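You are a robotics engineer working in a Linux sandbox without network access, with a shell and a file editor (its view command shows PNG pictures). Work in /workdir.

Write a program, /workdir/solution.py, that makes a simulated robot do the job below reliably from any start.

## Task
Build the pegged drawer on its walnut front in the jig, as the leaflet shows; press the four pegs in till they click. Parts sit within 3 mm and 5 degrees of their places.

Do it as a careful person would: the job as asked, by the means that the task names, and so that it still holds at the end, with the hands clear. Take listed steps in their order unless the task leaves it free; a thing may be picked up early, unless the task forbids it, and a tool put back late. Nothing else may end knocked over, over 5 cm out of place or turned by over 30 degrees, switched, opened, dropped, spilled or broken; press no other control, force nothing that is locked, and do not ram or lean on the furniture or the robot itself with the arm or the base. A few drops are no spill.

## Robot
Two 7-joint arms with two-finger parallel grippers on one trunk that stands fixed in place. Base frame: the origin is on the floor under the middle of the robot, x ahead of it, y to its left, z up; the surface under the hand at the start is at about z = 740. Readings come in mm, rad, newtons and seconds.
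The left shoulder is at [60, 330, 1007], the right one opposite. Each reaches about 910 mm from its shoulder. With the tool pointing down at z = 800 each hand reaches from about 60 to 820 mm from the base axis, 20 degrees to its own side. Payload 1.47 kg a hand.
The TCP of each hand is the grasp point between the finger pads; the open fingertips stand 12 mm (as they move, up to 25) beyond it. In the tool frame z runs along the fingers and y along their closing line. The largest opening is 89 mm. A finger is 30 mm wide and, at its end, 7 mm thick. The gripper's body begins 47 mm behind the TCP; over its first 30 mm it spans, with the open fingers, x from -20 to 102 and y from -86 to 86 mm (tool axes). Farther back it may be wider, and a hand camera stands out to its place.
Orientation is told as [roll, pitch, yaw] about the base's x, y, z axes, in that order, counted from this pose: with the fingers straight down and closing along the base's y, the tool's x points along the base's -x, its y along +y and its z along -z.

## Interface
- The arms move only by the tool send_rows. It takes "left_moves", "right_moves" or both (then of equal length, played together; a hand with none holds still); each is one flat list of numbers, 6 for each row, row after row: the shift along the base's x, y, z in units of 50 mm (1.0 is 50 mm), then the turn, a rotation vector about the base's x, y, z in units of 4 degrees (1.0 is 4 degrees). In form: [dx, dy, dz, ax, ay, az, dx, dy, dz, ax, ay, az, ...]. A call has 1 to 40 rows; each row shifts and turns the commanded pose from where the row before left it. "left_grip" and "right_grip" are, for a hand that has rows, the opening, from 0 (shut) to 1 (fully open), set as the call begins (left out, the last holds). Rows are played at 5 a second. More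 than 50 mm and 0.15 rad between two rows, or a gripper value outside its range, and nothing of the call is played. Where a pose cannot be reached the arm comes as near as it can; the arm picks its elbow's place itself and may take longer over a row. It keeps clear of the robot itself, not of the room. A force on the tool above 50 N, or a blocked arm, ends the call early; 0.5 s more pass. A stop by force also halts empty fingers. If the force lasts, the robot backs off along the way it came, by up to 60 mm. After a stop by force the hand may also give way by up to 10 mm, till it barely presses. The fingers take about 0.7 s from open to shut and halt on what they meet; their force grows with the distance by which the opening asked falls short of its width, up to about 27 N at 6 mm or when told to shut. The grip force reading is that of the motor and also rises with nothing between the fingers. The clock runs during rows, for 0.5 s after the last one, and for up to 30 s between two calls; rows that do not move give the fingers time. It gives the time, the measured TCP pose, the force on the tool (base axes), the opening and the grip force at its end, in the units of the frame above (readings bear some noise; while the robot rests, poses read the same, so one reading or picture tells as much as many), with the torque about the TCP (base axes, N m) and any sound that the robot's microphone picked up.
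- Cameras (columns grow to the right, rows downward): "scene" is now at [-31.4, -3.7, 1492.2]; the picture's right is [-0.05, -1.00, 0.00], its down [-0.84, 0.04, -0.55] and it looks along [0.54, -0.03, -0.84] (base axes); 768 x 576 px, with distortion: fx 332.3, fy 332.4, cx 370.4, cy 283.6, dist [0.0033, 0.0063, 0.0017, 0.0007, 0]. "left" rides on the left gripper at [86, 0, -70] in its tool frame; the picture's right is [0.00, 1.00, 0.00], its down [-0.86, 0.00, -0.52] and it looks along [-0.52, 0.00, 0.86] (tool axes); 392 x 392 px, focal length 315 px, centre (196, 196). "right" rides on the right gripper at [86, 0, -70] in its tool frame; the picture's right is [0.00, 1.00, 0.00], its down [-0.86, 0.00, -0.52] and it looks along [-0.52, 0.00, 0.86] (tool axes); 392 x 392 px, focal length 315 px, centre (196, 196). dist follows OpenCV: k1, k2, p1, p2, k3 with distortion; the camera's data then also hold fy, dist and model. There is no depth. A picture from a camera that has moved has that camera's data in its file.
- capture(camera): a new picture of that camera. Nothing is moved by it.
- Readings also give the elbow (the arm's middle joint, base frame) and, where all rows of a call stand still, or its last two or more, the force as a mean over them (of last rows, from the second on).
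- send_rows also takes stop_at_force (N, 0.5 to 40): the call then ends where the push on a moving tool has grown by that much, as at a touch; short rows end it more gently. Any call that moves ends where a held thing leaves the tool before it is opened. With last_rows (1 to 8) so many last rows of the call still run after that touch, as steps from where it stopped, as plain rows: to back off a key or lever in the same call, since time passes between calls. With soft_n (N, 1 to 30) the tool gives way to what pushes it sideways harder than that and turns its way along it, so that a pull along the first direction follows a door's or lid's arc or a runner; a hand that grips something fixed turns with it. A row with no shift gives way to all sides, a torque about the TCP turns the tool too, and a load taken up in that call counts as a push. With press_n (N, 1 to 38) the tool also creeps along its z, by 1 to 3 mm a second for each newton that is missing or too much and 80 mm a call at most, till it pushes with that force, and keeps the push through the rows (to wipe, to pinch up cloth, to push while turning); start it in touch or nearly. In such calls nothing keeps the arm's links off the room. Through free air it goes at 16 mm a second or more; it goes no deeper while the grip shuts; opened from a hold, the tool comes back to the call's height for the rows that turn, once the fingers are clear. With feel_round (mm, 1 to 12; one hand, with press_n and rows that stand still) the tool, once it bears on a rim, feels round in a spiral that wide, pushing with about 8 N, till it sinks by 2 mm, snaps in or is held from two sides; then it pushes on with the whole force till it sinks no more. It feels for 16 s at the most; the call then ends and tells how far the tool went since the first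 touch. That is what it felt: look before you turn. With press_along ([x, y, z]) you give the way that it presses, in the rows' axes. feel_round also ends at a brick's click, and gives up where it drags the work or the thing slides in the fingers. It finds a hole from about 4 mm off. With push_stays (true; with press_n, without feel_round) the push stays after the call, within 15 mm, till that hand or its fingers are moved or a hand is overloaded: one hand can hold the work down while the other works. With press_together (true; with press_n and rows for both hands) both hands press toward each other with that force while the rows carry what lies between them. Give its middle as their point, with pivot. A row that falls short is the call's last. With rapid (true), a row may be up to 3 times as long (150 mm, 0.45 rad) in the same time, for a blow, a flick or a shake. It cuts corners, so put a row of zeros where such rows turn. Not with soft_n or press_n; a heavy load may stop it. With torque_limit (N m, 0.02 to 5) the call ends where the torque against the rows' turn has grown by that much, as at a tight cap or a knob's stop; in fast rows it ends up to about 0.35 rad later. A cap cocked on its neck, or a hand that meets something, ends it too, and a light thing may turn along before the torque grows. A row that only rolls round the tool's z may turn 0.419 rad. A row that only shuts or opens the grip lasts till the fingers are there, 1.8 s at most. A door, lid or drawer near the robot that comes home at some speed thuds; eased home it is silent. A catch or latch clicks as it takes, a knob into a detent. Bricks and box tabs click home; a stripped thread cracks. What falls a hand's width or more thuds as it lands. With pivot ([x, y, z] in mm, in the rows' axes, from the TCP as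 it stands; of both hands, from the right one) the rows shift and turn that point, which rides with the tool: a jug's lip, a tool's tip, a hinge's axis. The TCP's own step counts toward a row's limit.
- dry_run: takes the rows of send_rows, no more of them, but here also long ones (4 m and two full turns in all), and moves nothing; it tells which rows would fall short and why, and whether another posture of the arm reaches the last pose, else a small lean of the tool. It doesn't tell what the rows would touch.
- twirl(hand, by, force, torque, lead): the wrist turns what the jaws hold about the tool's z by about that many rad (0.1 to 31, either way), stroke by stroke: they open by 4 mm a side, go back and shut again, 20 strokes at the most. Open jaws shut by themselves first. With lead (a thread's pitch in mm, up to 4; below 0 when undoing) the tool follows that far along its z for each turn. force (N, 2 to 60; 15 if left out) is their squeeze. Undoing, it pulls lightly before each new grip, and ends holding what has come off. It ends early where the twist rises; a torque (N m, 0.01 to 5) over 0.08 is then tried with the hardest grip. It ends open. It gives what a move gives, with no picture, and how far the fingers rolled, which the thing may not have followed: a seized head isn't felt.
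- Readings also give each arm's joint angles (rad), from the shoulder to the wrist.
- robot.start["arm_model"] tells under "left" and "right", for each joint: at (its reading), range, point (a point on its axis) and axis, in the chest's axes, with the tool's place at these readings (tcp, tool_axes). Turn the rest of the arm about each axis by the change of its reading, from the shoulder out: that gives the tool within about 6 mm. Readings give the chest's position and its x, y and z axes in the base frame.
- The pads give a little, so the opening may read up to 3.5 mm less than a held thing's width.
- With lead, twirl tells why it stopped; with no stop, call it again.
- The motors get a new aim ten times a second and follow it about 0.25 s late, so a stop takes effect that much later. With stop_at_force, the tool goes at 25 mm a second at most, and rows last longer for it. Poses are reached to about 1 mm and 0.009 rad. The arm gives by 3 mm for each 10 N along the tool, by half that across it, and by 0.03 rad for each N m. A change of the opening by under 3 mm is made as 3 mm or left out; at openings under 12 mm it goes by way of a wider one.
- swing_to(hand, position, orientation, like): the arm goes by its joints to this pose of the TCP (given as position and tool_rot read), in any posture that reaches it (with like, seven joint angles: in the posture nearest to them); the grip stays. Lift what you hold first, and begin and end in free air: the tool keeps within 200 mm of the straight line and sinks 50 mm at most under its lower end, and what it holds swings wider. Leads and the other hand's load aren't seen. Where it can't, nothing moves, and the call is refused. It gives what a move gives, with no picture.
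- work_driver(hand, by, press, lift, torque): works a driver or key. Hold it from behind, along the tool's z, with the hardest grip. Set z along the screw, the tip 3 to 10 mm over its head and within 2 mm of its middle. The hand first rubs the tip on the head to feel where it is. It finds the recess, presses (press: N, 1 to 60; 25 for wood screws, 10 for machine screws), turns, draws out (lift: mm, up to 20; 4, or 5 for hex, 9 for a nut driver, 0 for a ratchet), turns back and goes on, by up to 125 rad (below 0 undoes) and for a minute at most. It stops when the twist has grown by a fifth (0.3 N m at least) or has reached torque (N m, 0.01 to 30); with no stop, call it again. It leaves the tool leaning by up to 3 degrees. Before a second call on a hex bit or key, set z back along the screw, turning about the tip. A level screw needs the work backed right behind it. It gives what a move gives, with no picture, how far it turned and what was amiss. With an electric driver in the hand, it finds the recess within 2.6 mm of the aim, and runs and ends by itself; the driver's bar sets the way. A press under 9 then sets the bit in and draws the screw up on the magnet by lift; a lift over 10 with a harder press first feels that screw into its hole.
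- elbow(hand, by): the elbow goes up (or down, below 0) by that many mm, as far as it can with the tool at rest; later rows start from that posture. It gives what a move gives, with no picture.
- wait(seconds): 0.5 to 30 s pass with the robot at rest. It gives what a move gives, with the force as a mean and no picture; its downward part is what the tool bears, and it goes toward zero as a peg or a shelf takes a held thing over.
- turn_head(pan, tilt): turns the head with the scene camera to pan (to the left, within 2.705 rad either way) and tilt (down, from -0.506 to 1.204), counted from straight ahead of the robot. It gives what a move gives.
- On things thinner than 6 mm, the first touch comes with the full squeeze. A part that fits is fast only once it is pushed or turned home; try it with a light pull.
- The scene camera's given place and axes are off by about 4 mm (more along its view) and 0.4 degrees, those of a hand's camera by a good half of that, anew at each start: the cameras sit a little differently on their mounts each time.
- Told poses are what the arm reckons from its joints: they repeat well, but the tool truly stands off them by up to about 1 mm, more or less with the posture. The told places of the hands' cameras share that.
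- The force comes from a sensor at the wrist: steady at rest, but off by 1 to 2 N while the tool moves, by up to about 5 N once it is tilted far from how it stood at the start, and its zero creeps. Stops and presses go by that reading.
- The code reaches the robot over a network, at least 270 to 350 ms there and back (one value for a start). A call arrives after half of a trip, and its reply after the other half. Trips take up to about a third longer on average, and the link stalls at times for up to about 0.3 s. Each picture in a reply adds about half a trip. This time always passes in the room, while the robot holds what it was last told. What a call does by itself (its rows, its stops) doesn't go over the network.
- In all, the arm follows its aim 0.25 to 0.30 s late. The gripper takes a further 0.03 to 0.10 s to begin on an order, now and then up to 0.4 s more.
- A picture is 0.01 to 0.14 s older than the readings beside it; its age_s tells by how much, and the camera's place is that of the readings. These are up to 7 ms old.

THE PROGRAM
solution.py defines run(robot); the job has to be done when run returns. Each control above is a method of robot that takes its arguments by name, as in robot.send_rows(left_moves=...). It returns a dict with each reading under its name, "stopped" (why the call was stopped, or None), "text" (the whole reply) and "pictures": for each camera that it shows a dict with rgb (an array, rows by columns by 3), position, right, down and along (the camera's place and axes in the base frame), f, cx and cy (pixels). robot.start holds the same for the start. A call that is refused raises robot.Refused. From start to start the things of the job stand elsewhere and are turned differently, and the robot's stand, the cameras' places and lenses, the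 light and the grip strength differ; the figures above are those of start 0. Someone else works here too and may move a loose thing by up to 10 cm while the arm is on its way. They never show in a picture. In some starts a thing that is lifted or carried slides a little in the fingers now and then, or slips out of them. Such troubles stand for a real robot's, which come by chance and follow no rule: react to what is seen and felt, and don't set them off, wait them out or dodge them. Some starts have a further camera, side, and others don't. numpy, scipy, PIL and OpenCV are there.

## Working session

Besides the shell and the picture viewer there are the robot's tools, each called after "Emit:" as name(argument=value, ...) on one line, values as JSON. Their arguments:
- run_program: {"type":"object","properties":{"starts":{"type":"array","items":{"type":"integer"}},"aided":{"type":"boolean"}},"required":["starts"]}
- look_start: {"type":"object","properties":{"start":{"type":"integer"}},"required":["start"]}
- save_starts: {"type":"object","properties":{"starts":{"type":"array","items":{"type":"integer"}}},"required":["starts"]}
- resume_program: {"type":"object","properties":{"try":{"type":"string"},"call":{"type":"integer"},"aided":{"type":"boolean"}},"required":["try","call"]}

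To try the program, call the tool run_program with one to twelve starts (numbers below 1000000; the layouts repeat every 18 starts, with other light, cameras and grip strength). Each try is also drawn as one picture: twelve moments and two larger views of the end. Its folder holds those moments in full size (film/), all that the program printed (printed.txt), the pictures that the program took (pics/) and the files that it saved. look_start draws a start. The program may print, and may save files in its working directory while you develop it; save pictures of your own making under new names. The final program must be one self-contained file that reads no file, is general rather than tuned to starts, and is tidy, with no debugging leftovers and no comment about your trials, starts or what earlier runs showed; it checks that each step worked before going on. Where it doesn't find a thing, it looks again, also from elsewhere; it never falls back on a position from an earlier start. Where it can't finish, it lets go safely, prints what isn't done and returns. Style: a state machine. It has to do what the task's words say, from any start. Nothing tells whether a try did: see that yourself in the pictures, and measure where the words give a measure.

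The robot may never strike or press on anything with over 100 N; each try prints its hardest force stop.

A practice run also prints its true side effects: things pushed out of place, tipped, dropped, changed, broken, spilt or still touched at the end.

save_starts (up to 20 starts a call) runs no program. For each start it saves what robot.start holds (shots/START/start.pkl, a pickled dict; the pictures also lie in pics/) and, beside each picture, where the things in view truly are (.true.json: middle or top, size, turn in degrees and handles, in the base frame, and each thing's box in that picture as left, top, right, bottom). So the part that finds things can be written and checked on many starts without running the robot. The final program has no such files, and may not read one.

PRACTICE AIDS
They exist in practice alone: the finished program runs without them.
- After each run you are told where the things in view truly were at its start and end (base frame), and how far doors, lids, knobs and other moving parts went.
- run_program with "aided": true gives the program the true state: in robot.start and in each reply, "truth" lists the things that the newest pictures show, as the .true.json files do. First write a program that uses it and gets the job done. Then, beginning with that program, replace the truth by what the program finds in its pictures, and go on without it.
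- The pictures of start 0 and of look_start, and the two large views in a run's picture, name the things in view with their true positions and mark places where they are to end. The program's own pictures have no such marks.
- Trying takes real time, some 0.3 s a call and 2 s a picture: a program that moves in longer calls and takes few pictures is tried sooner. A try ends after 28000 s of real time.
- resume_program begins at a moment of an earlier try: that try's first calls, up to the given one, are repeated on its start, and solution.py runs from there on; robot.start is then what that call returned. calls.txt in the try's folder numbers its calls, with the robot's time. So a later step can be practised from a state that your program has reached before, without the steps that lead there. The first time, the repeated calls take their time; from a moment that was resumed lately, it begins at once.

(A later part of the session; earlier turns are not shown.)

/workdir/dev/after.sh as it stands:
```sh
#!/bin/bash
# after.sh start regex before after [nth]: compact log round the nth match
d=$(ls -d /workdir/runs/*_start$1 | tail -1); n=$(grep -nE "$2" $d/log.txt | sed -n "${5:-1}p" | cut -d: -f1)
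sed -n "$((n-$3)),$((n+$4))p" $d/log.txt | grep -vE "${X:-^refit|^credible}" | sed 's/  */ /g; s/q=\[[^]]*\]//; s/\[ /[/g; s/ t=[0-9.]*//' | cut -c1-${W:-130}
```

Emit:
run_program(starts=[148,149,150,151,152,153,154,155,156,157,158,159])

```text
start 148: the program ran to its end; ended at 895 s after 431 calls; force stops 0; side effects: none; picture: runs/048_start148/film.png
truly, at the start (base frame, mm): left maple side middle [565.0, 415.0, 832.0], turned -90.0 degrees; right maple side middle [565.0, 345.0, 831.0], turned -90.0 degrees; housed maple back middle [729.0, -96.0, 748.0], turned 61.0 degrees; sliding plywood bottom middle [578.0, -210.0, 835.0], turned -90.0 degrees; button peg middle [430.0, 434.0, 763.0], turned -90.0 degrees; button peg middle [430.0, 398.0, 763.0], turned -90.0 degrees; button peg middle [430.0, 362.0, 763.0], turned -90.0 degrees; button peg middle [372.0, 299.0, 745.0], turned 134.0 degrees; grooved drawer front middle [530.0, 100.0, 761.0], turned -90.0 degrees
truly, at the end (base frame, mm): left maple side middle [535.0, 207.0, 847.0], turned -90.0 degrees; right maple side middle [535.0, -8.0, 846.0], turned -90.0 degrees; housed maple back middle [527.0, 100.0, 924.0], turned -90.0 degrees; sliding plywood bottom middle [559.0, 100.0, 852.0], turned -90.0 degrees; button peg middle [515.0, 207.0, 924.0], turned -90.0 degrees; button peg middle [543.0, -8.0, 923.0], turned -114.0 degrees; button peg middle [515.0, -8.0, 923.0], turned -90.0 degrees; button peg middle [543.0, 207.0, 923.0], turned 73.0 degrees
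The drawer is built.
cpu 137 s, 95 pictures, 256 moves

start 149: the program ran to its end; ended at 979 s after 433 calls; force stops 0; side effects: none; picture: runs/048_start149/film.png
truly, at the start (base frame, mm): left maple side middle [515.0, 215.0, 832.0], turned -90.0 degrees; right maple side middle [515.0, 145.0, 831.0], turned -90.0 degrees; housed maple back middle [439.0, -514.0, 748.0], turned 81.0 degrees; sliding plywood bottom middle [528.0, -410.0, 835.0], turned -90.0 degrees; button peg middle [380.0, 234.0, 763.0], turned -90.0 degrees; button peg middle [380.0, 198.0, 763.0], turned -90.0 degrees; button peg middle [380.0, 162.0, 763.0], turned -90.0 degrees; button peg middle [380.0, 126.0, 763.0], turned -90.0 degrees; grooved drawer front middle [480.0, -100.0, 761.0], turned -90.0 degrees
truly, at the end (base frame, mm): left maple side middle [485.0, 7.0, 846.0], turned -90.0 degrees; right maple side middle [484.0, -208.0, 846.0], turned -90.0 degrees; housed maple back middle [477.0, -100.0, 924.0], turned -90.0 degrees; sliding plywood bottom middle [509.0, -100.0, 852.0], turned -90.0 degrees; button peg middle [465.0, 7.0, 923.0], turned -90.0 degrees; button peg middle [493.0, 7.0, 923.0], turned -90.0 degrees; button peg middle [493.0, -208.0, 923.0], turned -90.0 degrees; button peg middle [465.0, -208.0, 923.0], turned -90.0 degrees
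The drawer is built.
cpu 212 s, 93 pictures, 261 moves

start 150: the program ran to its end; ended at 929 s after 455 calls; force stops 0; side effects: none; picture: runs/048_start150/film.png
truly, at the start (base frame, mm): left maple side middle [465.0, 365.0, 832.0], turned -90.0 degrees; right maple side middle [465.0, 295.0, 831.0], turned -90.0 degrees; housed maple back middle [299.0, -75.0, 748.0], turned 103.0 degrees; sliding plywood bottom middle [478.0, -260.0, 835.0], turned -90.0 degrees; button peg middle [343.0, 425.0, 745.0], turned -139.0 degrees; button peg middle [330.0, 348.0, 763.0], turned -90.0 degrees; button peg middle [330.0, 312.0, 763.0], turned -90.0 degrees; button peg middle [330.0, 276.0, 763.0], turned -90.0 degrees; grooved drawer front middle [430.0, 50.0, 761.0], turned -90.0 degrees; leaflet middle [622.0, 156.0, 873.0], turned -88.0 degrees
truly, at the end (base frame, mm): left maple side middle [435.0, 158.0, 847.0], turned -90.0 degrees; right maple side middle [435.0, -57.0, 846.0], turned -90.0 degrees; housed maple back middle [427.0, 50.0, 924.0], turned -90.0 degrees; sliding plywood bottom middle [459.0, 51.0, 852.0], turned -90.0 degrees; button peg middle [443.0, 158.0, 923.0], turned 60.0 degrees; button peg middle [415.0, 158.0, 923.0], turned -89.0 degrees; button peg middle [443.0, -57.0, 923.0], turned -90.0 degrees; button peg middle [415.0, -57.0, 923.0], turned -90.0 degrees
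The drawer is built.
cpu 152 s, 99 pictures, 261 moves

start 151: the program ran to its end; ended at 1024 s after 496 calls; force stops 0; side effects: none; picture: runs/048_start151/film.png
truly, at the start (base frame, mm): left maple side middle [465.0, 315.0, 832.0], turned -90.0 degrees; right maple side middle [465.0, 245.0, 831.0], turned -90.0 degrees; housed maple back middle [356.0, -374.0, 748.0], turned 97.0 degrees; sliding plywood bottom middle [478.0, -310.0, 835.0], turned -90.0 degrees; button peg middle [330.0, 334.0, 763.0], turned -90.0 degrees; button peg middle [330.0, 298.0, 763.0], turned -90.0 degrees; button peg middle [330.0, 262.0, 763.0], turned -90.0 degrees; button peg middle [258.0, 121.0, 745.0], turned -55.0 degrees; grooved drawer front middle [430.0, 0.0, 761.0], turned -90.0 degrees; leaflet middle [707.0, 80.0, 873.0], turned -92.0 degrees
truly, at the end (base frame, mm): left maple side middle [435.0, 107.0, 846.0], turned -90.0 degrees; right maple side middle [435.0, -108.0, 846.0], turned -90.0 degrees; housed maple back middle [428.0, 0.0, 924.0], turned -90.0 degrees; sliding plywood bottom middle [459.0, -1.0, 852.0], turned -90.0 degrees; button peg middle [415.0, 107.0, 923.0], turned -91.0 degrees; button peg middle [443.0, 107.0, 923.0], turned -89.0 degrees; button peg middle [416.0, -108.0, 923.0], turned -90.0 degrees; button peg middle [444.0, -108.0, 923.0], turned 52.0 degrees
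seat: the peg slipped out of the fingers
take: the bottom slipped out of the fingers
The drawer is built.
cpu 156 s, 108 pictures, 293 moves

start 152: the program ran to its end; ended at 1066 s after 492 calls; force stops 0; side effects: none; picture: runs/048_start152/film.png
truly, at the start (base frame, mm): left maple side middle [515.0, 315.0, 832.0], turned -90.0 degrees; right maple side middle [515.0, 245.0, 831.0], turned -90.0 degrees; housed maple back middle [317.0, -81.0, 748.0], turned -76.0 degrees; sliding plywood bottom middle [528.0, -310.0, 835.0], turned -90.0 degrees; button peg middle [380.0, 334.0, 763.0], turned -90.0 degrees; button peg middle [380.0, 298.0, 763.0], turned -90.0 degrees; button peg middle [380.0, 262.0, 763.0], turned -90.0 degrees; button peg middle [451.0, 196.0, 745.0], turned 77.0 degrees; grooved drawer front middle [480.0, 0.0, 761.0], turned -90.0 degrees; leaflet middle [716.0, 72.0, 873.0], turned -105.0 degrees
truly, at the end (base frame, mm): left maple side middle [485.0, 108.0, 847.0], turned -90.0 degrees; right maple side middle [485.0, -107.0, 846.0], turned -90.0 degrees; housed maple back middle [477.0, 1.0, 925.0], turned -90.0 degrees; sliding plywood bottom middle [509.0, 0.0, 852.0], turned -90.0 degrees; button peg middle [465.0, 108.0, 923.0], turned -62.0 degrees; button peg middle [493.0, -107.0, 923.0], turned -75.0 degrees; button peg middle [465.0, -107.0, 923.0], turned -90.0 degrees; button peg middle [493.0, 108.0, 923.0], turned 154.0 degrees
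The drawer is built.
cpu 174 s, 105 pictures, 288 moves

start 153: the program ran to its end; ended at 984 s after 456 calls; force stops 0; side effects: none; picture: runs/048_start153/film.png
truly, at the start (base frame, mm): left maple side middle [515.0, 315.0, 832.0], turned -90.0 degrees; right maple side middle [515.0, 245.0, 831.0], turned -90.0 degrees; housed maple back middle [410.0, -435.0, 748.0], turned 56.0 degrees; sliding plywood bottom middle [528.0, -310.0, 835.0], turned -90.0 degrees; button peg middle [380.0, 334.0, 763.0], turned -90.0 degrees; button peg middle [380.0, 298.0, 763.0], turned -90.0 degrees; button peg middle [380.0, 262.0, 763.0], turned -90.0 degrees; button peg middle [366.0, 55.0, 745.0], turned 124.0 degrees; grooved drawer front middle [480.0, 0.0, 761.0], turned -90.0 degrees; leaflet middle [686.0, 120.0, 873.0], turned -89.0 degrees
truly, at the end (base frame, mm): left maple side middle [485.0, 107.0, 846.0], turned -90.0 degrees; right maple side middle [485.0, -108.0, 846.0], turned -90.0 degrees; housed maple back middle [477.0, -1.0, 924.0], turned -90.0 degrees; sliding plywood bottom middle [509.0, 0.0, 852.0], turned -90.0 degrees; button peg middle [465.0, 107.0, 923.0], turned -90.0 degrees; button peg middle [493.0, -108.0, 923.0], turned -90.0 degrees; button peg middle [465.0, -108.0, 923.0], turned -90.0 degrees; button peg middle [493.0, 107.0, 923.0], turned 63.0 degrees
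The drawer is built.
cpu 157 s, 99 pictures, 269 moves

start 154: the program ran to its end; ended at 930 s after 414 calls; force stops 0; side effects: none; picture: runs/048_start154/film.png
truly, at the start (base frame, mm): left maple side middle [465.0, 265.0, 832.0], turned -90.0 degrees; right maple side middle [465.0, 195.0, 831.0], turned -90.0 degrees; housed maple back middle [349.0, -429.0, 748.0], turned -127.0 degrees; sliding plywood bottom middle [478.0, -360.0, 835.0], turned -90.0 degrees; button peg middle [330.0, 284.0, 763.0], turned -90.0 degrees; button peg middle [330.0, 248.0, 763.0], turned -90.0 degrees; button peg middle [330.0, 212.0, 763.0], turned -90.0 degrees; button peg middle [330.0, 176.0, 763.0], turned -90.0 degrees; grooved drawer front middle [430.0, -50.0, 761.0], turned -90.0 degrees; leaflet middle [694.0, 199.0, 873.0], turned -81.0 degrees
truly, at the end (base frame, mm): left maple side middle [435.0, 57.0, 847.0], turned -90.0 degrees; right maple side middle [434.0, -158.0, 846.0], turned -91.0 degrees; housed maple back middle [427.0, -50.0, 925.0], turned -90.0 degrees; sliding plywood bottom middle [459.0, -51.0, 852.0], turned -90.0 degrees; button peg middle [416.0, 57.0, 923.0], turned -90.0 degrees; button peg middle [444.0, 57.0, 923.0], turned -91.0 degrees; button peg middle [442.0, -158.0, 923.0], turned -90.0 degrees; button peg middle [414.0, -158.0, 923.0], turned -92.0 degrees
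The drawer is built.
cpu 161 s, 93 pictures, 246 moves

start 155: the program ran to its end; ended at 990 s after 461 calls; force stops 0; side effects: none; picture: runs/048_start155/film.png
truly, at the start (base frame, mm): left maple side middle [465.0, 315.0, 832.0], turned -90.0 degrees; right maple side middle [465.0, 245.0, 831.0], turned -90.0 degrees; housed maple back middle [334.0, -284.0, 748.0], turned 27.0 degrees; sliding plywood bottom middle [478.0, -310.0, 835.0], turned -90.0 degrees; button peg middle [330.0, 334.0, 763.0], turned -90.0 degrees; button peg middle [330.0, 298.0, 763.0], turned -90.0 degrees; button peg middle [330.0, 262.0, 763.0], turned -90.0 degrees; button peg middle [326.0, 195.0, 745.0], turned 92.0 degrees; grooved drawer front middle [430.0, 0.0, 761.0], turned -90.0 degrees; leaflet middle [690.0, 44.0, 873.0], turned -100.0 degrees
truly, at the end (base frame, mm): left maple side middle [435.0, 108.0, 847.0], turned -90.0 degrees; right maple side middle [434.0, -107.0, 846.0], turned -90.0 degrees; housed maple back middle [427.0, 1.0, 925.0], turned -90.0 degrees; sliding plywood bottom middle [459.0, 1.0, 853.0], turned -90.0 degrees; button peg middle [416.0, 108.0, 923.0], turned -90.0 degrees; button peg middle [443.0, -107.0, 923.0], turned -91.0 degrees; button peg middle [415.0, -107.0, 923.0], turned -90.0 degrees; button peg middle [444.0, 108.0, 923.0], turned 142.0 degrees
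The drawer is built.
cpu 146 s, 103 pictures, 273 moves

start 156: the program ran to its end; ended at 865 s after 423 calls; force stops 0; side effects: none; picture: runs/048_start156/film.png
truly, at the start (base frame, mm): left maple side middle [515.0, 265.0, 832.0], turned -90.0 degrees; right maple side middle [515.0, 195.0, 831.0], turned -90.0 degrees; housed maple back middle [647.0, -109.0, 748.0], turned -105.0 degrees; sliding plywood bottom middle [528.0, -360.0, 835.0], turned -90.0 degrees; button peg middle [380.0, 284.0, 763.0], turned -90.0 degrees; button peg middle [380.0, 248.0, 763.0], turned -90.0 degrees; button peg middle [380.0, 212.0, 763.0], turned -90.0 degrees; button peg middle [380.0, 176.0, 763.0], turned -90.0 degrees; grooved drawer front middle [480.0, -50.0, 761.0], turned -90.0 degrees
truly, at the end (base frame, mm): left maple side middle [485.0, 58.0, 847.0], turned -90.0 degrees; right maple side middle [485.0, -158.0, 846.0], turned -90.0 degrees; housed maple back middle [477.0, -50.0, 925.0], turned -90.0 degrees; sliding plywood bottom middle [509.0, -50.0, 852.0], turned -90.0 degrees; button peg middle [465.0, 58.0, 923.0], turned -90.0 degrees; button peg middle [493.0, 58.0, 923.0], turned -90.0 degrees; button peg middle [493.0, -158.0, 923.0], turned 29.0 degrees; button peg middle [465.0, -158.0, 923.0], turned -90.0 degrees
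The drawer is built.
cpu 135 s, 93 pictures, 255 moves

start 157: the program ran to its end; ended at 1209 s after 558 calls; force stops 0; side effects: none; picture: runs/048_start157/film.png
truly, at the start (base frame, mm): left maple side middle [465.0, 365.0, 832.0], turned -90.0 degrees; right maple side middle [465.0, 295.0, 831.0], turned -90.0 degrees; housed maple back middle [293.0, -71.0, 748.0], turned -70.0 degrees; sliding plywood bottom middle [478.0, -260.0, 835.0], turned -90.0 degrees; button peg middle [330.0, 384.0, 763.0], turned -90.0 degrees; button peg middle [330.0, 348.0, 763.0], turned -90.0 degrees; button peg middle [330.0, 312.0, 763.0], turned -90.0 degrees; button peg middle [330.0, 240.0, 745.0], turned 72.0 degrees; grooved drawer front middle [430.0, 50.0, 761.0], turned -90.0 degrees; leaflet middle [725.0, 169.0, 873.0], turned -89.0 degrees
truly, at the end (base frame, mm): left maple side middle [435.0, 157.0, 846.0], turned -90.0 degrees; right maple side middle [435.0, -58.0, 846.0], turned -90.0 degrees; housed maple back middle [427.0, 50.0, 924.0], turned -90.0 degrees; sliding plywood bottom middle [459.0, 50.0, 852.0], turned -90.0 degrees; button peg middle [415.0, 157.0, 923.0], turned -89.0 degrees; button peg middle [443.0, -58.0, 923.0], turned -119.0 degrees; button peg middle [415.0, -58.0, 923.0], turned -90.0 degrees; button peg middle [443.0, 157.0, 923.0], turned 160.0 degrees
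shift: the peg slipped out of the fingers
The drawer is built.
cpu 195 s, 115 pictures, 321 moves

start 158: the program ran to its end; ended at 1113 s after 526 calls; force stops 0; side effects: none; picture: runs/048_start158/film.png
truly, at the start (base frame, mm): left maple side middle [615.0, 115.0, 832.0], turned -90.0 degrees; right maple side middle [615.0, 45.0, 831.0], turned -90.0 degrees; housed maple back middle [484.0, -586.0, 748.0], turned -27.0 degrees; sliding plywood bottom middle [628.0, -510.0, 835.0], turned -90.0 degrees; button peg middle [470.0, 172.0, 745.0], turned 90.0 degrees; button peg middle [480.0, 98.0, 763.0], turned -90.0 degrees; button peg middle [480.0, 62.0, 763.0], turned -90.0 degrees; button peg middle [480.0, 26.0, 763.0], turned -90.0 degrees; grooved drawer front middle [580.0, -200.0, 761.0], turned -90.0 degrees
truly, at the end (base frame, mm): left maple side middle [584.0, -92.0, 847.0], turned -90.0 degrees; right maple side middle [585.0, -307.0, 846.0], turned -90.0 degrees; housed maple back middle [577.0, -199.0, 925.0], turned -90.0 degrees; sliding plywood bottom middle [609.0, -200.0, 852.0], turned -90.0 degrees; button peg middle [593.0, -92.0, 923.0], turned -79.0 degrees; button peg middle [565.0, -92.0, 923.0], turned -89.0 degrees; button peg middle [593.0, -307.0, 923.0], turned -89.0 degrees; button peg middle [565.0, -307.0, 923.0], turned -90.0 degrees
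The drawer is built.
cpu 205 s, 124 pictures, 301 moves

start 159: the program ran to its end; ended at 854 s after 421 calls; force stops 0; side effects: none; picture: runs/048_start159/film.png
truly, at the start (base frame, mm): left maple side middle [615.0, 265.0, 832.0], turned -90.0 degrees; right maple side middle [615.0, 195.0, 831.0], turned -90.0 degrees; housed maple back middle [510.0, -407.0, 748.0], turned 76.0 degrees; sliding plywood bottom middle [628.0, -360.0, 835.0], turned -90.0 degrees; button peg middle [419.0, 271.0, 745.0], turned -45.0 degrees; button peg middle [480.0, 248.0, 763.0], turned -90.0 degrees; button peg middle [480.0, 212.0, 763.0], turned -90.0 degrees; button peg middle [480.0, 176.0, 763.0], turned -90.0 degrees; grooved drawer front middle [580.0, -50.0, 761.0], turned -90.0 degrees
truly, at the end (base frame, mm): left maple side middle [585.0, 57.0, 846.0], turned -90.0 degrees; right maple side middle [584.0, -158.0, 846.0], turned -90.0 degrees; housed maple back middle [577.0, -50.0, 924.0], turned -90.0 degrees; sliding plywood bottom middle [609.0, -50.0, 852.0], turned -90.0 degrees; button peg middle [593.0, 57.0, 923.0], turned 168.0 degrees; button peg middle [565.0, 57.0, 923.0], turned -91.0 degrees; button peg middle [593.0, -158.0, 923.0], turned -30.0 degrees; button peg middle [565.0, -158.0, 923.0], turned -60.0 degrees
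The drawer is built.
cpu 140 s, 95 pictures, 249 moves
```

```bash
cd /workdir; diff -r tmp/src_048 src && echo same; W=160 X='^zzz' dev/after.sh 151 'bottom slipped' 10 32 1
```

```text
same
 send l p=[433.1 153.3 1027.2] tilt=[-25.9 -15.1] yaw=-39.7 F=[1.4, 0.9, 0.1] w=88.8  
 swing r p=[475.2 -310.8 1070.1] tilt=[0. -0.7] yaw=90.1 F=[-0.5, 0.1, -0.2] w=88.8  
 send r p=[475. -310.8 969.4] tilt=[-0. -0.6] yaw=89.6 F=[-0.3, -0.3, 0.2] w=24.8  
 pic 90 right
refit bottom [476.68 -312.05 834.3 0.09 -0.63 -0.35] 0.98 268
credible bottom 0.98 268 1.00 0.00
 send r p=[475.2 -312.7 969.6] tilt=[-0. -0.7] yaw=89.6 F=[-0.3, -0.2, -0.5] w=24.8  
 send r p=[475.7 -313.1 919.9] tilt=[-0. -0.7] yaw=89.6 F=[-0.2, -0.1, 0.0] w=24.8  
 send r p=[475.9 -313.1 919.9] tilt=[-0.1 -1.1] yaw=89.6 F=[0.8, -0.2, 0.0] w=4.8  
 send r p=[475.6 -313.3 964.7] tilt=[-0. -1.] yaw=89.3 F=[-0.9, 0.1, -0.7] w=0.0  stopped in row 9 (right hand): the held thing left the tool; the commanded pos
TROUBLE the bottom slipped out of the fingers
 send r p=[475.5 -313.4 985.1] tilt=[-0. -1.] yaw=89.4 F=[-0.4, 0.3, -0.2] w=0.0  
 send r p=[475.4 -313.4 1070.4] tilt=[-0. -1.] yaw=89.4 F=[-0.7, -0.1, -0.2] w=0.0  
 swing r p=[390.2 -305. 1070.5] tilt=[7.5 -13.1] yaw=-40.2 F=[-0.5, -0.3, -0.1] w=0.0  
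 send r p=[390.2 -304.9 1062.1] tilt=[7.6 -12.9] yaw=-39.9 F=[-0.4, 0.2, -0.2] w=88.8  
 pic 91 right
refit bottom stand [478.85 -309.84 740.01 -0. -0. -0.31] 0.60 237
refit bottom [475.96 -310.81 835.07 -0.13 -0.28 -0.27] 0.51 324
credible bottom 0.51 324 0.83 0.15
 send l p=[433. 152.6 1070.5] tilt=[-25.9 -15.2] yaw=-39.7 F=[1.7, 0.6, 0.6] w=88.8  
 swing l p=[149.3 709.8 1107. ] tilt=[0.1 -0. ] yaw=-100.2 F=[1.6, 0.4, -0.2] w=88.8  
 swing r p=[149.7 -710.5 1106.5] tilt=[0.2 -0.3] yaw=100.0 F=[-0.5, 0.1, -0.2] w=88.8  
 pic 92 scene
blob bottom [562.43 -365.36 745.7 ]
 swing r p=[490.8 -363.9 1070.1] tilt=[-0. -30.1] yaw=179.9 F=[-0.1, 0.4, 0.2] w=88.8  
 send r p=[490.6 -366.3 1044.4] tilt=[0.1 -30. ] yaw=179.9 F=[0.2, 0.4, -0.1] w=88.8  
 pic 93 right
refit bottom [470.83 -313.6 828.99 179.99 -0.18 0.05] 0.84 227
refit bottom [470.82 -313.39 828.97 179.99 -0.17 0.09] 0.84 228
lies bottom []
 send r p=[490.9 -367.5 1070. ] tilt=[0.1 -30. ] yaw=179.9 F=[-0.1, 0.2, 0.2] w=88.8  
 send r p=[396. -173.9 1089.4] tilt=[-13.2 -7.5] yaw=-60.2 F=[-0.5, 0.0, 0.2] w=88.8  
 pic 94 right
refit bottom [475.31 -310.93 828.81 -0.04 -0.05 179.95] 0.68 498
refit bottom [475.33 -310.51 828.7 -0.08 -0.11 179.95] 0.65 495
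credible bottom 0.94 493 0.99 0.01
lies bottom [185]
lies [476.74 -310.46 833.31 -4.9 -0.22 179.85]
plan bottom right 3.71 [0. 0. 85.07 127.28 127.28 0. ]
 swing l p=[412.4 133.2 1070.3] tilt=[-15.1 -26.1] yaw=-60.2 F=[1.3, 0.8, 0.1] w=88.8  
 send l p=[413.3 133.2 1027.2] tilt=[-14.8 -25.8] yaw=-59.7 F=[0.9, 1.2, 0.3] w=88.8  
 send r p=[469.6 -312.1 968.1] tilt=[-0. -3.2] yaw=-90.0 F=[-0.9, -0.3, 0.2] w=24.8  
 pic 95 right
```

View /workdir/runs/048_start151/film.png

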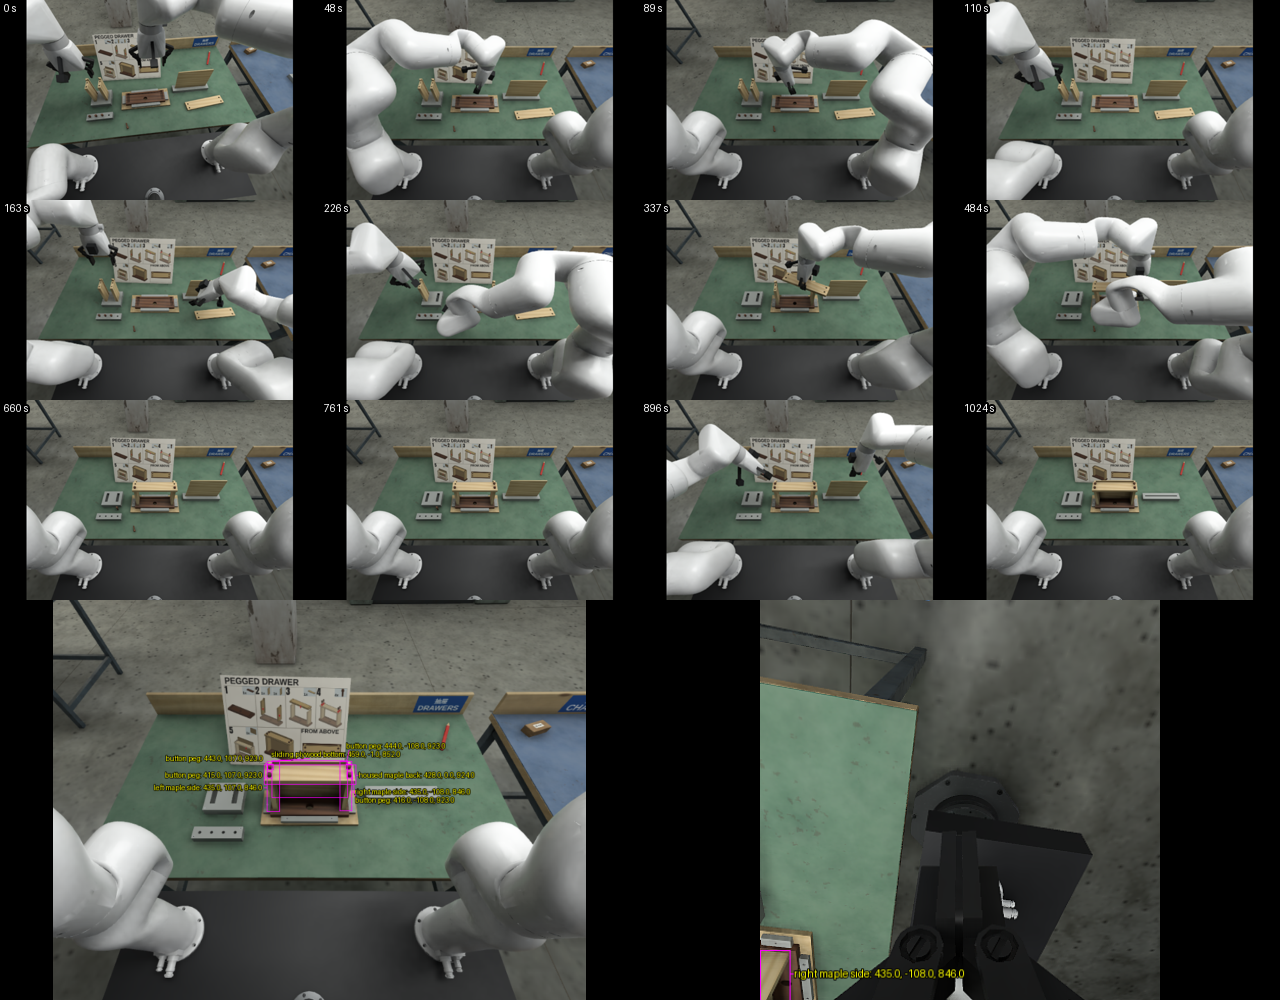

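```bash
cd /workdir; cat src/d_arm.py
```

```text
# ---------------------------------------------------------------- the arms

DOWN = np.diag([-1.0, 1.0, -1.0])
OPEN = 89.0
BEND, SIDEWAYS_GIVE = 0.18, 0.6     # about how far the fingertips go sideways for each newton along and across the tool


class Dropped(Trouble):
    """The held part has left the fingers."""


def tool_at(point, yaw, tilt=(0, 0, 0)):
    """The tool pointing down with that yaw, then tilted by a rotation vector."""
    return Pose(point, turn(tilt) @ turn(yaw * Z) @ DOWN)


def tilt_and_yaw(pose):
    tilt = turn_between(-Z, pose.R[:, 2])
    return tilt, heading(turn(-tilt) @ -pose.R[:, 0])


def eased(length):
    """Shares of a move that starts and ends gently, with no step longer than 1 / length."""
    count = int(np.ceil(max(1.0, 1.57 * length if length > 1 else 1.0)))
    return (1 - np.cos(np.pi * np.arange(1, count + 1) / count)) / 2


@functools.lru_cache
def gripper_points(width):
    """Points that cover the gripper in the tool frame: close together on the fingers, a little outside the rest."""
    boxes = np.reshape(gripper_boxes(width), (-1, 3, 2)).transpose(0, 2, 1)
    return np.vstack([lattice(low, high, 8) if low[2] > -30 else lattice(low - 4, high + 4, 15) for low, high in boxes])


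def clearance(points, bodies, radius=0.0):
    """The least distance from the points, or from balls about them, to the bodies."""
    return min((body.distance(points) - radius).min() for body in bodies)


class Chain:
    """The kinematics of an arm."""

    def __init__(self, model, chest):
        self.rest = np.array(model['at'])
        self.limits = np.array(model['range'])
        self.limits[5, 0] = 0.07    # the wrist stays bent the same way
        self.points = chest(model['point'])
        self.axes = unit(np.array(model['axis']) @ chest.R.T)
        self.tool = chest @ Pose(model['tcp'], Rotation.from_matrix(np.array(model['tool_axes']).T).as_matrix())
        self.shoulder = self.points[0]
        self.length = norm(self.points[3] - self.shoulder) + norm(self.points[5] - self.points[3])

    def forward(self, joints):
        """The tool's pose and the joints' points and axes."""
        turns = Rotation.from_rotvec(self.axes * (joints - self.rest)[:, None]).as_matrix()
        R, p = np.eye(3), np.zeros(3)
        points, axes = np.empty((7, 3)), np.empty((7, 3))
        for i in range(7):
            points[i], axes[i] = R @ self.points[i] + p, R @ self.axes[i]
            R = R @ turns[i]
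            p = points[i] - R @ self.points[i]
        return Pose(p, R) @ self.tool, points, axes

    def spare(self, goal):
        """Roughly how much farther the arm could stretch at this pose."""
        along = goal.R[:, 2]
        way = goal.p - 247 * along - self.shoulder
        return self.length - np.hypot(way @ along, norm(np.cross(way, along)) - 76)

    def leeway(self, joints):
        return np.minimum(joints - self.limits[:, 0], self.limits[:, 1] - joints)

    def solve(self, goal, joints=None):
        """Joint angles for the pose, near the given ones or else with the elbow up; None if out of reach."""
        fresh = joints is None
        leeway = 0.08 if fresh else np.minimum(0.08, self.leeway(joints) - 0.02)
        if self.spare(goal) < (8 if fresh else 0):
            return None
        if fresh:
            azimuth = np.radians(heading(goal.p - 247 * goal.R[:, 2] - self.shoulder))
            joints = np.array([azimuth * self.axes[0, 2], 0, 0, 1.5, 0, 1.4, 0])
            here = self.forward(joints)[0]
            joints[6] = np.radians(wrap(tilt_and_yaw(goal)[1] - tilt_and_yaw(here)[1])) * self.axes[6] @ -self.tool.R[:, 2]
        ease = np.array([1, 1, 0.15, 1, 1, 1, 1])
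        for _ in range(25):
            pose, points, axes = self.forward(joints)
            shift, rotation = pose.way_to(goal)
            miss = np.concatenate([shift, 200 * np.radians(rotation)])
            if norm(miss) < 1:
                break
            slope = np.vstack([np.cross(axes, pose.p - points).T, 200 * axes.T])
            change = ease * (slope.T @ np.linalg.solve(slope * ease @ slope.T + 100 * np.eye(6), miss))
            joints = joints + change / max(1, abs(change).max() / 0.5)
        else:
            return None
        if fresh:
            joints[6] = np.radians(wrap(np.degrees(joints[6])))
        return joints if (self.leeway(joints) > leeway).all() else None

    def strain(self, pose):
        """A cost for a pose that bends the arm to near its limits."""
        joints = self.solve(pose)
        if joints is None:
            return np.inf
        return 25 / self.spare(pose) + 3 * (abs(joints) - (9, 9, 0.5, 2.5, 1.2, 2.4, 2.5)).clip(0).sum() + 3 * max(0, 0.5 - joints[5])

    def links(self, joints):
        """The centres and radii of balls that cover the arm from the elbow to the gripper."""
        pose, points, _ = self.forward(joints)
        centres = np.vstack([np.linspace(points[3], points[5], 8), pose(np.outer((-180, -225, -270), Z))])
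        return centres, np.array([60] * 8 + [48] * 3)


class Arm:
    """One arm with its gripper, its camera and the part that it holds."""

    def __init__(self, cell, name):
        self.cell, self.name = cell, name
        start = cell.reading
        self.chain = Chain(start['arm_model'][name], Pose(start['chest position'], np.array(start['chest axes']).T))
        self.way = 1 if name == 'left' else -1
        self.home = tool_at(self.chain.shoulder + (90, 380 * self.way, 100), -100 * self.way)
        self.aim = self.pose()
        self.mount = Pose()
        self.view = View(start['pictures'][name])
        self.camera = self.aim.inverse() @ self.view.pose
        self.load = self.grasp = self.load_width = None
        self.yielding = False
        self.parked = self.bodies(self.home)[-5:]   # the upper arm, which stays near the table

    def read(self, key):
        return self.cell.reading[f'{self.name}_{key}']

    def pose(self):
        return Pose(self.read('position'), Rotation.from_euler('xyz', self.read('tool_rot')).as_matrix() @ DOWN)

    def joints(self):
        return np.array(self.read('joint angles'))

    def other(self):
        return self.cell.arms[self.cell.arms[0] is self]

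    def hull(self, pose=None, width=None):
        """The gripper as bodies, the camera's housing last."""
        pose = pose or self.pose()
        return [Body(self.name, Block(box), pose) for box in gripper_boxes(self.read('width') if width is None else width)]

    def bodies(self, pose=None, width=None):
        """The gripper and the arm as bodies, as they stand or as they would stand at a pose."""
        joints = self.joints() if pose is None else self.chain.solve(pose)
        centres, radii = self.chain.links(joints)
        upper = np.linspace(self.chain.shoulder, centres[0], 5)
        balls = zip([*centres, *upper], [*radii, *[75] * 5])
        return self.hull(pose, width) + [Body(self.name, Block(np.tile((-0.85 * r, 0.85 * r), 3)), Pose(c)) for c, r in balls]

    def obstacles(self):
        """All that this arm must not touch: the things on the table and the other arm."""
        return [body for body in self.cell.bodies() if body is not self.load] + self.cell.haze + self.other().bodies()

    def room(self, pose, width, obstacles, joints=None):
        """The clearance of the gripper and arm at a pose; negative if it is out of reach."""
        room = clearance(pose(gripper_points(width)), obstacles)
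        joints = self.chain.solve(pose, joints) if room > -1 else None
        if joints is None:
            return -100.0
        centres, radii = self.chain.links(joints)
        return min(room, clearance(centres, obstacles, radii) + 10)

    def rows(self, poses):
        """The rows that lead along the poses, rounded as the robot rounds them, and the pose at their end."""
        aim, rows = self.aim, []
        for pose in poses:
            shift, rotation = aim.way_to(pose)
            shift, rotation = np.round(shift, 1), np.degrees(np.round(np.radians(rotation), 3))
            rows += [float(value) for value in (*shift / 50, *rotation / 4)]
            aim = aim.turned(rotation) + shift
        return {f'{self.name}_moves': rows}, aim

    def send(self, poses, width=None, **options):
        """Play the poses as rows; tells whether the call was stopped."""
        if width is not None:
            options[f'{self.name}_grip'] = float(np.clip(width / OPEN, 0, 1))
        for first in range(0, len(poses), 40):
            rows, end = self.rows(poses[first:first + 40])
            self.cell.reading = self.cell.robot.send_rows(**rows, **options)
            stopped = self.cell.reading['stopped']
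            self.aim = self.pose() if stopped else end
            if stopped:
                break
        note('send', self, stopped)
        if self.load is not None:
            self.load.pose = self.pose() @ self.grasp
            if self.read('width') < self.load_width - 2.5 or 'left the tool' in (stopped or ''):
                part, self.load = self.load, None
                raise Dropped(f'the {part.name} slipped out of the fingers')
        return bool(stopped)

    def carrying(self, pose):
        """The tool pose that gives the load this pose."""
        return pose @ self.grasp.inverse()

    def open(self, width):
        self.load = None
        self.send([self.aim] * 2, width)

    def shut(self):
        """Shut the fingers and tell the opening at which they halt."""
        self.send([self.aim] * 3, 0)
        self.load_width = self.read('width')
        return self.load_width

    def hold(self, part):
        self.load, self.grasp = part, self.pose().inverse() @ part.pose

    def straight(self, goal, step):
        shift, rotation = self.aim.way_to(goal)
        return [self.aim.blend(goal, share) for share in eased(max(norm(shift) / step, norm(rotation) / min(step / 2, 7)))]

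    def arrive(self, goal):
        """Check that the tool has come to the goal, and make up for a small miss."""
        if not self.pose().near(goal, 2, 0.8):
            self.aim = self.pose()
            if not self.aim.near(goal, 15, 6) or self.send(self.straight(goal, 5)) or not self.pose().near(goal, 3, 1.5):
                self.aim = self.pose()
                raise Trouble(f'the {self.name} hand did not reach its place')

    def line(self, goal, step=15, width=None):
        """Go straight to the goal through free air."""
        if self.send(self.straight(goal, step), width):
            raise Trouble(f'the {self.name} hand was stopped on its way')
        self.arrive(goal)

    def settle(self, goal):
        """Come down onto a near goal in free air. The arm ignores tiny steps, so the last ones are large."""
        self.send(self.straight(goal + 5 * Z, 5) + [goal + 5 * Z, goal + 2.5 * Z, goal])
        self.aim = self.aim.blend(self.pose(), 0.35)

    def steps(self, goal, step=2.5):
        """Poses at even steps to the goal."""
        shift, rotation = self.aim.way_to(goal)
        count = max(1, int(max(norm(shift) / step, norm(rotation))))
        return [self.aim.blend(goal, (k + 1) / count) for k in range(count)]

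    def feel(self, goal, force, step=2.5):
        """Go straight to the goal at a crawl; tells whether something was touched on the way."""
        return self.send(self.steps(goal, step), stop_at_force=force)

    def feel_round(self, radius, force):
        """Press down and feel in a spiral for a hole."""
        self.send([self.aim] * 2, press_n=force, press_along=[0, 0, -1], feel_round=radius)
        note('felt', self.cell.reading['stopped'])
        self.aim = self.pose()

    def press(self, contact, forces, goal):
        """Press a point of the tool down toward the goal, with each force in turn, till a snap is heard or it is there.

        Tells whether it snapped. The arm bends outward under the load; each stage steers against that,
        so as not to drag the work along.
        """
        start, unloaded = self.pose()(contact), np.array(self.read('wrist_force'))
        aside, guess = (goal - start) * (1, 1, 0), BEND * level(heading(start - self.chain.shoulder))
        aside *= norm(aside) > 1.5
        bend, steered = guess, np.zeros(3)

        def stage(force):
            nonlocal bend, steered
            self.send([self.aim + share * (aside - bend * force - steered) for share in (0.3, 0.6, 0.85, 1, 1)],
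                      press_n=float(force), press_along=[0, 0, -1])
            steered, load = aside - bend * force, self.read('wrist_force') - unloaded
            drift = (self.pose()(contact) - start - steered - SIDEWAYS_GIVE * load) * (1, 1, 0)
            bend = (drift * load[2] + guess * 25) / (load[2] ** 2 + 25)
            note('press', force, self.pose()(contact) - start, load, bend, self.pose()(contact)[2] - goal[2], self.cell.reading.get('heard'))
            return self.cell.reading.get('heard') is not None

        for force in forces:
            snapped = stage(force)
            if snapped or self.pose()(contact)[2] < goal[2]:
                break
        for force in np.arange(force - 8, 2, -8):
            stage(force)
        stage(2)
        return snapped

    def leg(self, a, b, winding, curved, step):
        """Poses from a to b; winding adds whole turns of yaw, and a curved leg goes round the shoulder."""
        (tilt_a, yaw_a), (tilt_b, yaw_b) = tilt_and_yaw(a), tilt_and_yaw(b)
        yaw = wrap(yaw_b - yaw_a) + 360 * winding
        out_a, out_b = a.p - self.chain.shoulder, b.p - self.chain.shoulder
        swing = wrap(heading(out_b) - heading(out_a)) if curved else 0.0
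        out_b = turn(-swing * Z) @ out_b
        length = norm(out_b - out_a) + np.radians(abs(swing)) * max(norm(out_a), norm(out_b))
        return [tool_at(self.chain.shoulder + turn(share * swing * Z) @ (out_a + share * (out_b - out_a)),
                        yaw_a + share * yaw, tilt_a + share * (tilt_b - tilt_a))
                for share in eased(max(length / step, (abs(yaw) + norm(tilt_b - tilt_a)) / 8))]

    def raised(self, pose, height):
        """The pose lifted to that height and drawn toward the shoulder as far as the reach demands."""
        pose = pose + max(0.0, height - pose.p[2]) * Z
        for _ in range(30):
            if self.chain.spare(pose) < 15:
                pose = pose - 10 * level(heading(pose.p - self.chain.shoulder))
        return pose

    def clear(self, postures, poses, surface, margins):
        """Whether the tool's surface points and the links keep the two margins that each body has."""
        centres, radii = (np.concatenate(part) for part in zip(*map(self.chain.links, postures)))
        trail = np.array([pose(surface) for pose in poses])
        trail = np.concatenate([trail, (trail[1:] + trail[:-1]) / 2])
        middles, size = trail.mean(1), norm(surface - surface.mean(0)).max()
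        return all(clearance(centres, [body], radii) >= link_margin
                   and body.distance(trail[body.distance(middles) < size + margin]).min(initial=np.inf) >= margin
                   for body, (margin, link_margin) in margins.items())

    def passable(self, joints, poses, surface, margins):
        """Whether the arm can follow the poses from that posture on and touches nothing on the way."""
        postures = [joints]
        for pose in poses:
            postures.append(self.chain.solve(pose, postures[-1]))
            if postures[-1] is None or abs(postures[-1] - postures[-2]).max() > 0.6:
                return False
        return self.clear(postures, poses, surface, margins)

    def surface(self, width=None):
        """Points on the gripper and on what it holds, in the tool frame."""
        points = gripper_points(self.read('width') if width is None else width)
        if self.load is None:
            return points
        return np.vstack([points, self.grasp(self.load.shape.skin(12))])

    def way_out(self, pose, joints, surface, margins):
        """The nearest pose beside the given one by way of which the tool gets up into the open."""
        for reach, way in [(0, 0), *itertools.product((25, 50, 90, 140), range(0, 360, 30))]:
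            aside = pose + reach * raised_direction(way, 15)
            poses = self.leg(pose, aside, 0, False, 20) + self.leg(aside, self.raised(aside, 1040), 0, False, 30)
            if self.passable(joints, poses, surface, margins):
                return aside
        return pose

    def detours(self, start, goal, ways_out):
        """Lists of poses to pass between start and goal: none, over the top, out sideways and over, then at random."""
        top = max(start.p[2], goal.p[2])
        heights = [top, top + 40] + [height for height in (980, 1040, 1100, 1170) if height > top + 60]
        yield []
        for height in heights:
            yield [self.raised(start, height), self.raised(goal, height)]
        first, last = ways_out
        for height in heights:
            yield [first, self.raised(first, height), self.raised(last, height), last]
        chance = np.random.default_rng(0)
        for _ in range(30):
            via = start.blend(goal, chance.random()).turned(chance.normal(0, (12, 12, 40))) + chance.normal((0, 0, 60), 70)
            first, last = (chance.choice([pose @ Pose(-reach * Z), pose + reach * Z])
                           for pose, reach in zip((start, goal), chance.uniform(0, 120, 2)))
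            yield [first, self.raised(via, TABLE + 100), last]

    def margins(self, ends, surface, share):
        """For each obstacle, the margins of the tool and of the links on a way between two (pose, posture) ends."""
        margins = {}
        for body in self.obstacles():
            tool, links = zip(*((clearance(pose(surface), [body]), clearance(centres, [body], radii))
                                for pose, joints in ends for centres, radii in [self.chain.links(joints)]))
            margin = min(10 if self.load is None else 18, tool[0] - 1.5, max(tool[1] - 1.5, -3))
            margins[body] = min(margin, share * margin) - 2 * (1 - share), min(0, links[0] - 10, max(links[1] - 10, -20))
        return margins

    def routes(self, start, goal, surface):
        """Paths from start to goal that keep clear of everything, the simplest and the widest first."""
        posture = self.chain.solve(goal)
        ends = (start, self.joints()), (goal, self.joints() if posture is None else posture)
        if clearance(goal(surface), self.other().bodies()) < 10:
            return
        for share in (1, 0.5):
            margins = self.margins(ends, surface, share)
            for vias in self.detours(start, goal, (self.way_out(*end, surface, margins) for end in ends)):
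                marks, main = [start, *vias, goal], len(vias) // 2
                for curved, winding in itertools.product((False, True), (0, 1, -1)) if len(vias) != 3 else [(False, 0)]:
                    poses = [pose for k, (a, b) in enumerate(zip(marks, marks[1:])) if k == main or not a.near(b, 0.1, 0.1)
                             for pose in self.leg(a, b, winding * (k == main), curved and k == main, 40 if self.load is None else 22)]
                    if self.passable(self.joints(), [start] + poses, surface, margins):
                        yield poses

    def glide(self, goal, width=None):
        """Go to the goal by rows, along a clear path that the robot confirms to be in reach."""
        if not self.pose().near(self.aim, 2, 0.8):
            self.aim = self.pose()
        for poses in itertools.islice(self.routes(self.aim, goal, self.surface(width)), 4):
            rows, _ = self.rows(poses[::-(len(poses) // 40 + 1)][::-1])
            if 'fall short' not in self.cell.robot.dry_run(**rows)['text']:
                if self.send(poses, width):
                    raise Trouble(f'the {self.name} hand was stopped on its way')
                return self.arrive(goal)
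            note('dry run refused', self.name)
        if self.other().make_way():
            return self.glide(goal, width)
        note('stuck', self, goal)
        raise Trouble(f'the {self.name} hand has no clear way')

    def aloft(self, pose, joints):
        """A pose above the given one from which the arm can swing over everything on the table, and its posture."""
        (tilt, yaw), obstacles = tilt_and_yaw(pose), self.obstacles()
        for aside, twist in itertools.product((0, 70, 140), (0, 25, -25, 50, -50, 80, -80)):
            above = self.raised(tool_at(pose.p + aside * self.way * Y, yaw + twist, tilt * min(1, 30 / max(norm(tilt), 1))), 1070)
            posture = self.chain.solve(above, joints)
            if posture is not None and abs(posture[6]) < 2.75 and self.room(above, self.read('width'), obstacles, joints) > 16:
                return above, posture
        return pose, joints

    def swing(self, goal, joints):
        """Go by the joints to a pose and posture, if need be with the arm drawn in half way; tells whether a way was clear."""
        start = self.joints()
        margins = {body: (15 if body.name == self.other().name else 30, 0) for body in self.obstacles()}
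        for fold in (0, 0.3, 0.6):
            half = (start + joints) / 2 + fold * np.array([0, -1, 0, 0.5, 0, 0.5, 0])
            postures = np.vstack([np.linspace(start, half, 15), np.linspace(half, joints, 15)])
            if self.clear(postures, [self.chain.forward(q)[0] for q in postures], self.surface(), margins):
                return (not fold and self.swing_to(goal, joints)
                        or self.swing_to(self.chain.forward(half)[0], half) and self.swing_to(goal, joints))
        return False

    def swing_to(self, goal, joints):
        """Tells whether the robot made the swing; it refuses wide ones."""
        try:
            self.cell.reading = self.cell.robot.swing_to(
                hand=self.name, position=goal.p.tolist(), like=joints.tolist(),
                orientation=Rotation.from_matrix(goal.R @ DOWN).as_euler('xyz').tolist())
        except self.cell.robot.Refused:
            note('refused', self.name, goal)
            return False
        self.aim = self.pose()
        note('swing', self, self.cell.reading['stopped'])
        if self.cell.reading['stopped']:
            raise Trouble(f'the {self.name} hand was stopped on its way')
        return True

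    def travel(self, goal, width=None):
        """Go to the goal by a clear way. Rows let the elbow sag, so an empty hand swings over long distances."""
        joints = self.chain.solve(goal)
        if joints is None:
            raise Trouble(f'the place is out of the {self.name} hand\'s reach')
        far = (abs(joints - self.joints()) > (0.45, 9, 0.45, 9, 1.2, 9, 2.2)).any() and not self.pose().near(goal, 100, 45)
        while far and self.load is None:
            if self.pose().p[2] < 1060:
                self.glide(self.aloft(self.pose(), self.joints())[0])
            far = not self.swing(*self.aloft(goal, joints)) and self.other().make_way()
        if width is not None or not self.pose().near(goal, 2, 1):
            self.glide(goal, width)
        sag = self.chain.forward(joints)[1][3, 2] - self.chain.forward(self.joints())[1][3, 2]
        if sag > 6 and abs(self.joints()[2] - joints[2]) > 0.45:
            self.cell.reading = self.cell.robot.elbow(hand=self.name, by=float(sag))
            note('swing', self, 'elbow %.0f' % sag)
            self.arrive(goal)

    def park(self):
        self.yielding = True
        try:
            self.travel(self.home)
        finally:
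            self.yielding = False

    def make_way(self):
        """Park an idle hand for the sake of the other one; tells whether it moved."""
        if self.load or self.yielding or self.pose().near(self.home, 5, 5):
            return False
        note('makes way', self.name)
        self.park()
        return True

    def sight(self, pose, marks, screens):
        """The share of the marks that the camera sees from a tool pose, with the fingers open."""
        camera = pose @ self.camera
        local = camera.local(marks)
        framed = abs(local[:, :2]).max(1) < 0.56 * local[:, 2]
        return np.sum(in_sight(marks[framed], camera.p, screens + self.hull(pose, OPEN)[:-2])) / len(marks)

    def viewpoint(self, target, distance, cost, avoid=(), marks=None):
        """The tool pose of least cost(pose, direction to the camera) from which the camera sees the marks about a target.

        It keeps clear of the bodies in avoid too.
        """
        obstacles = self.obstacles() + list(avoid)
        marks = np.array([target] if marks is None else marks)
        screens = [body for body in obstacles if body.distance(target) > -1 and body.name != 'path']
        tilts = [np.zeros(3)] + [size * level(way) for size in (15, 30, 45, 60, 72) for way in range(0, 360, 30)]
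        options = []
        for tilt, yaw, farther in itertools.product(tilts, range(0, 360, 20), (1, 1.2, 1.5, 1.9)):
            pose = tool_at((0, 0, 0), yaw, tilt)
            pose = pose + (target - (pose @ self.camera)(np.array((0, -0.1, 1)) * distance * farther))
            if self.chain.spare(pose) > 12:
                options.append((cost(pose, unit(pose(self.camera.p) - target)) + norm(tilt) / 45 + 4 * (farther - 1), pose))
        best, least = None, np.inf
        for price, pose in sorted(options, key=lambda option: option[0])[:1500]:
            if price < least:
                price += self.chain.strain(pose)
            if price < least:
                share = self.sight(pose, marks, screens)
                price += 4 * (1 - share)
                if share >= 0.4 and price < least and self.room(pose, OPEN, obstacles) > 20:
                    best, least = pose, price
        if best is None:
            raise Trouble(f'the {self.name} hand cannot get a view')
        return best

    def look(self):
        picture = self.cell.robot.capture(camera=self.name)['pictures'][self.name]
        note('picture', self.name, picture, self.cell)
        last, self.view = self.view, View(picture, self.mount, self.hull()[:-1] + self.other().bodies())
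        if last and last.told.near(self.view.told, 70, 8):
            self.view.place(self.view.told, last.slack)
        return self.view
```

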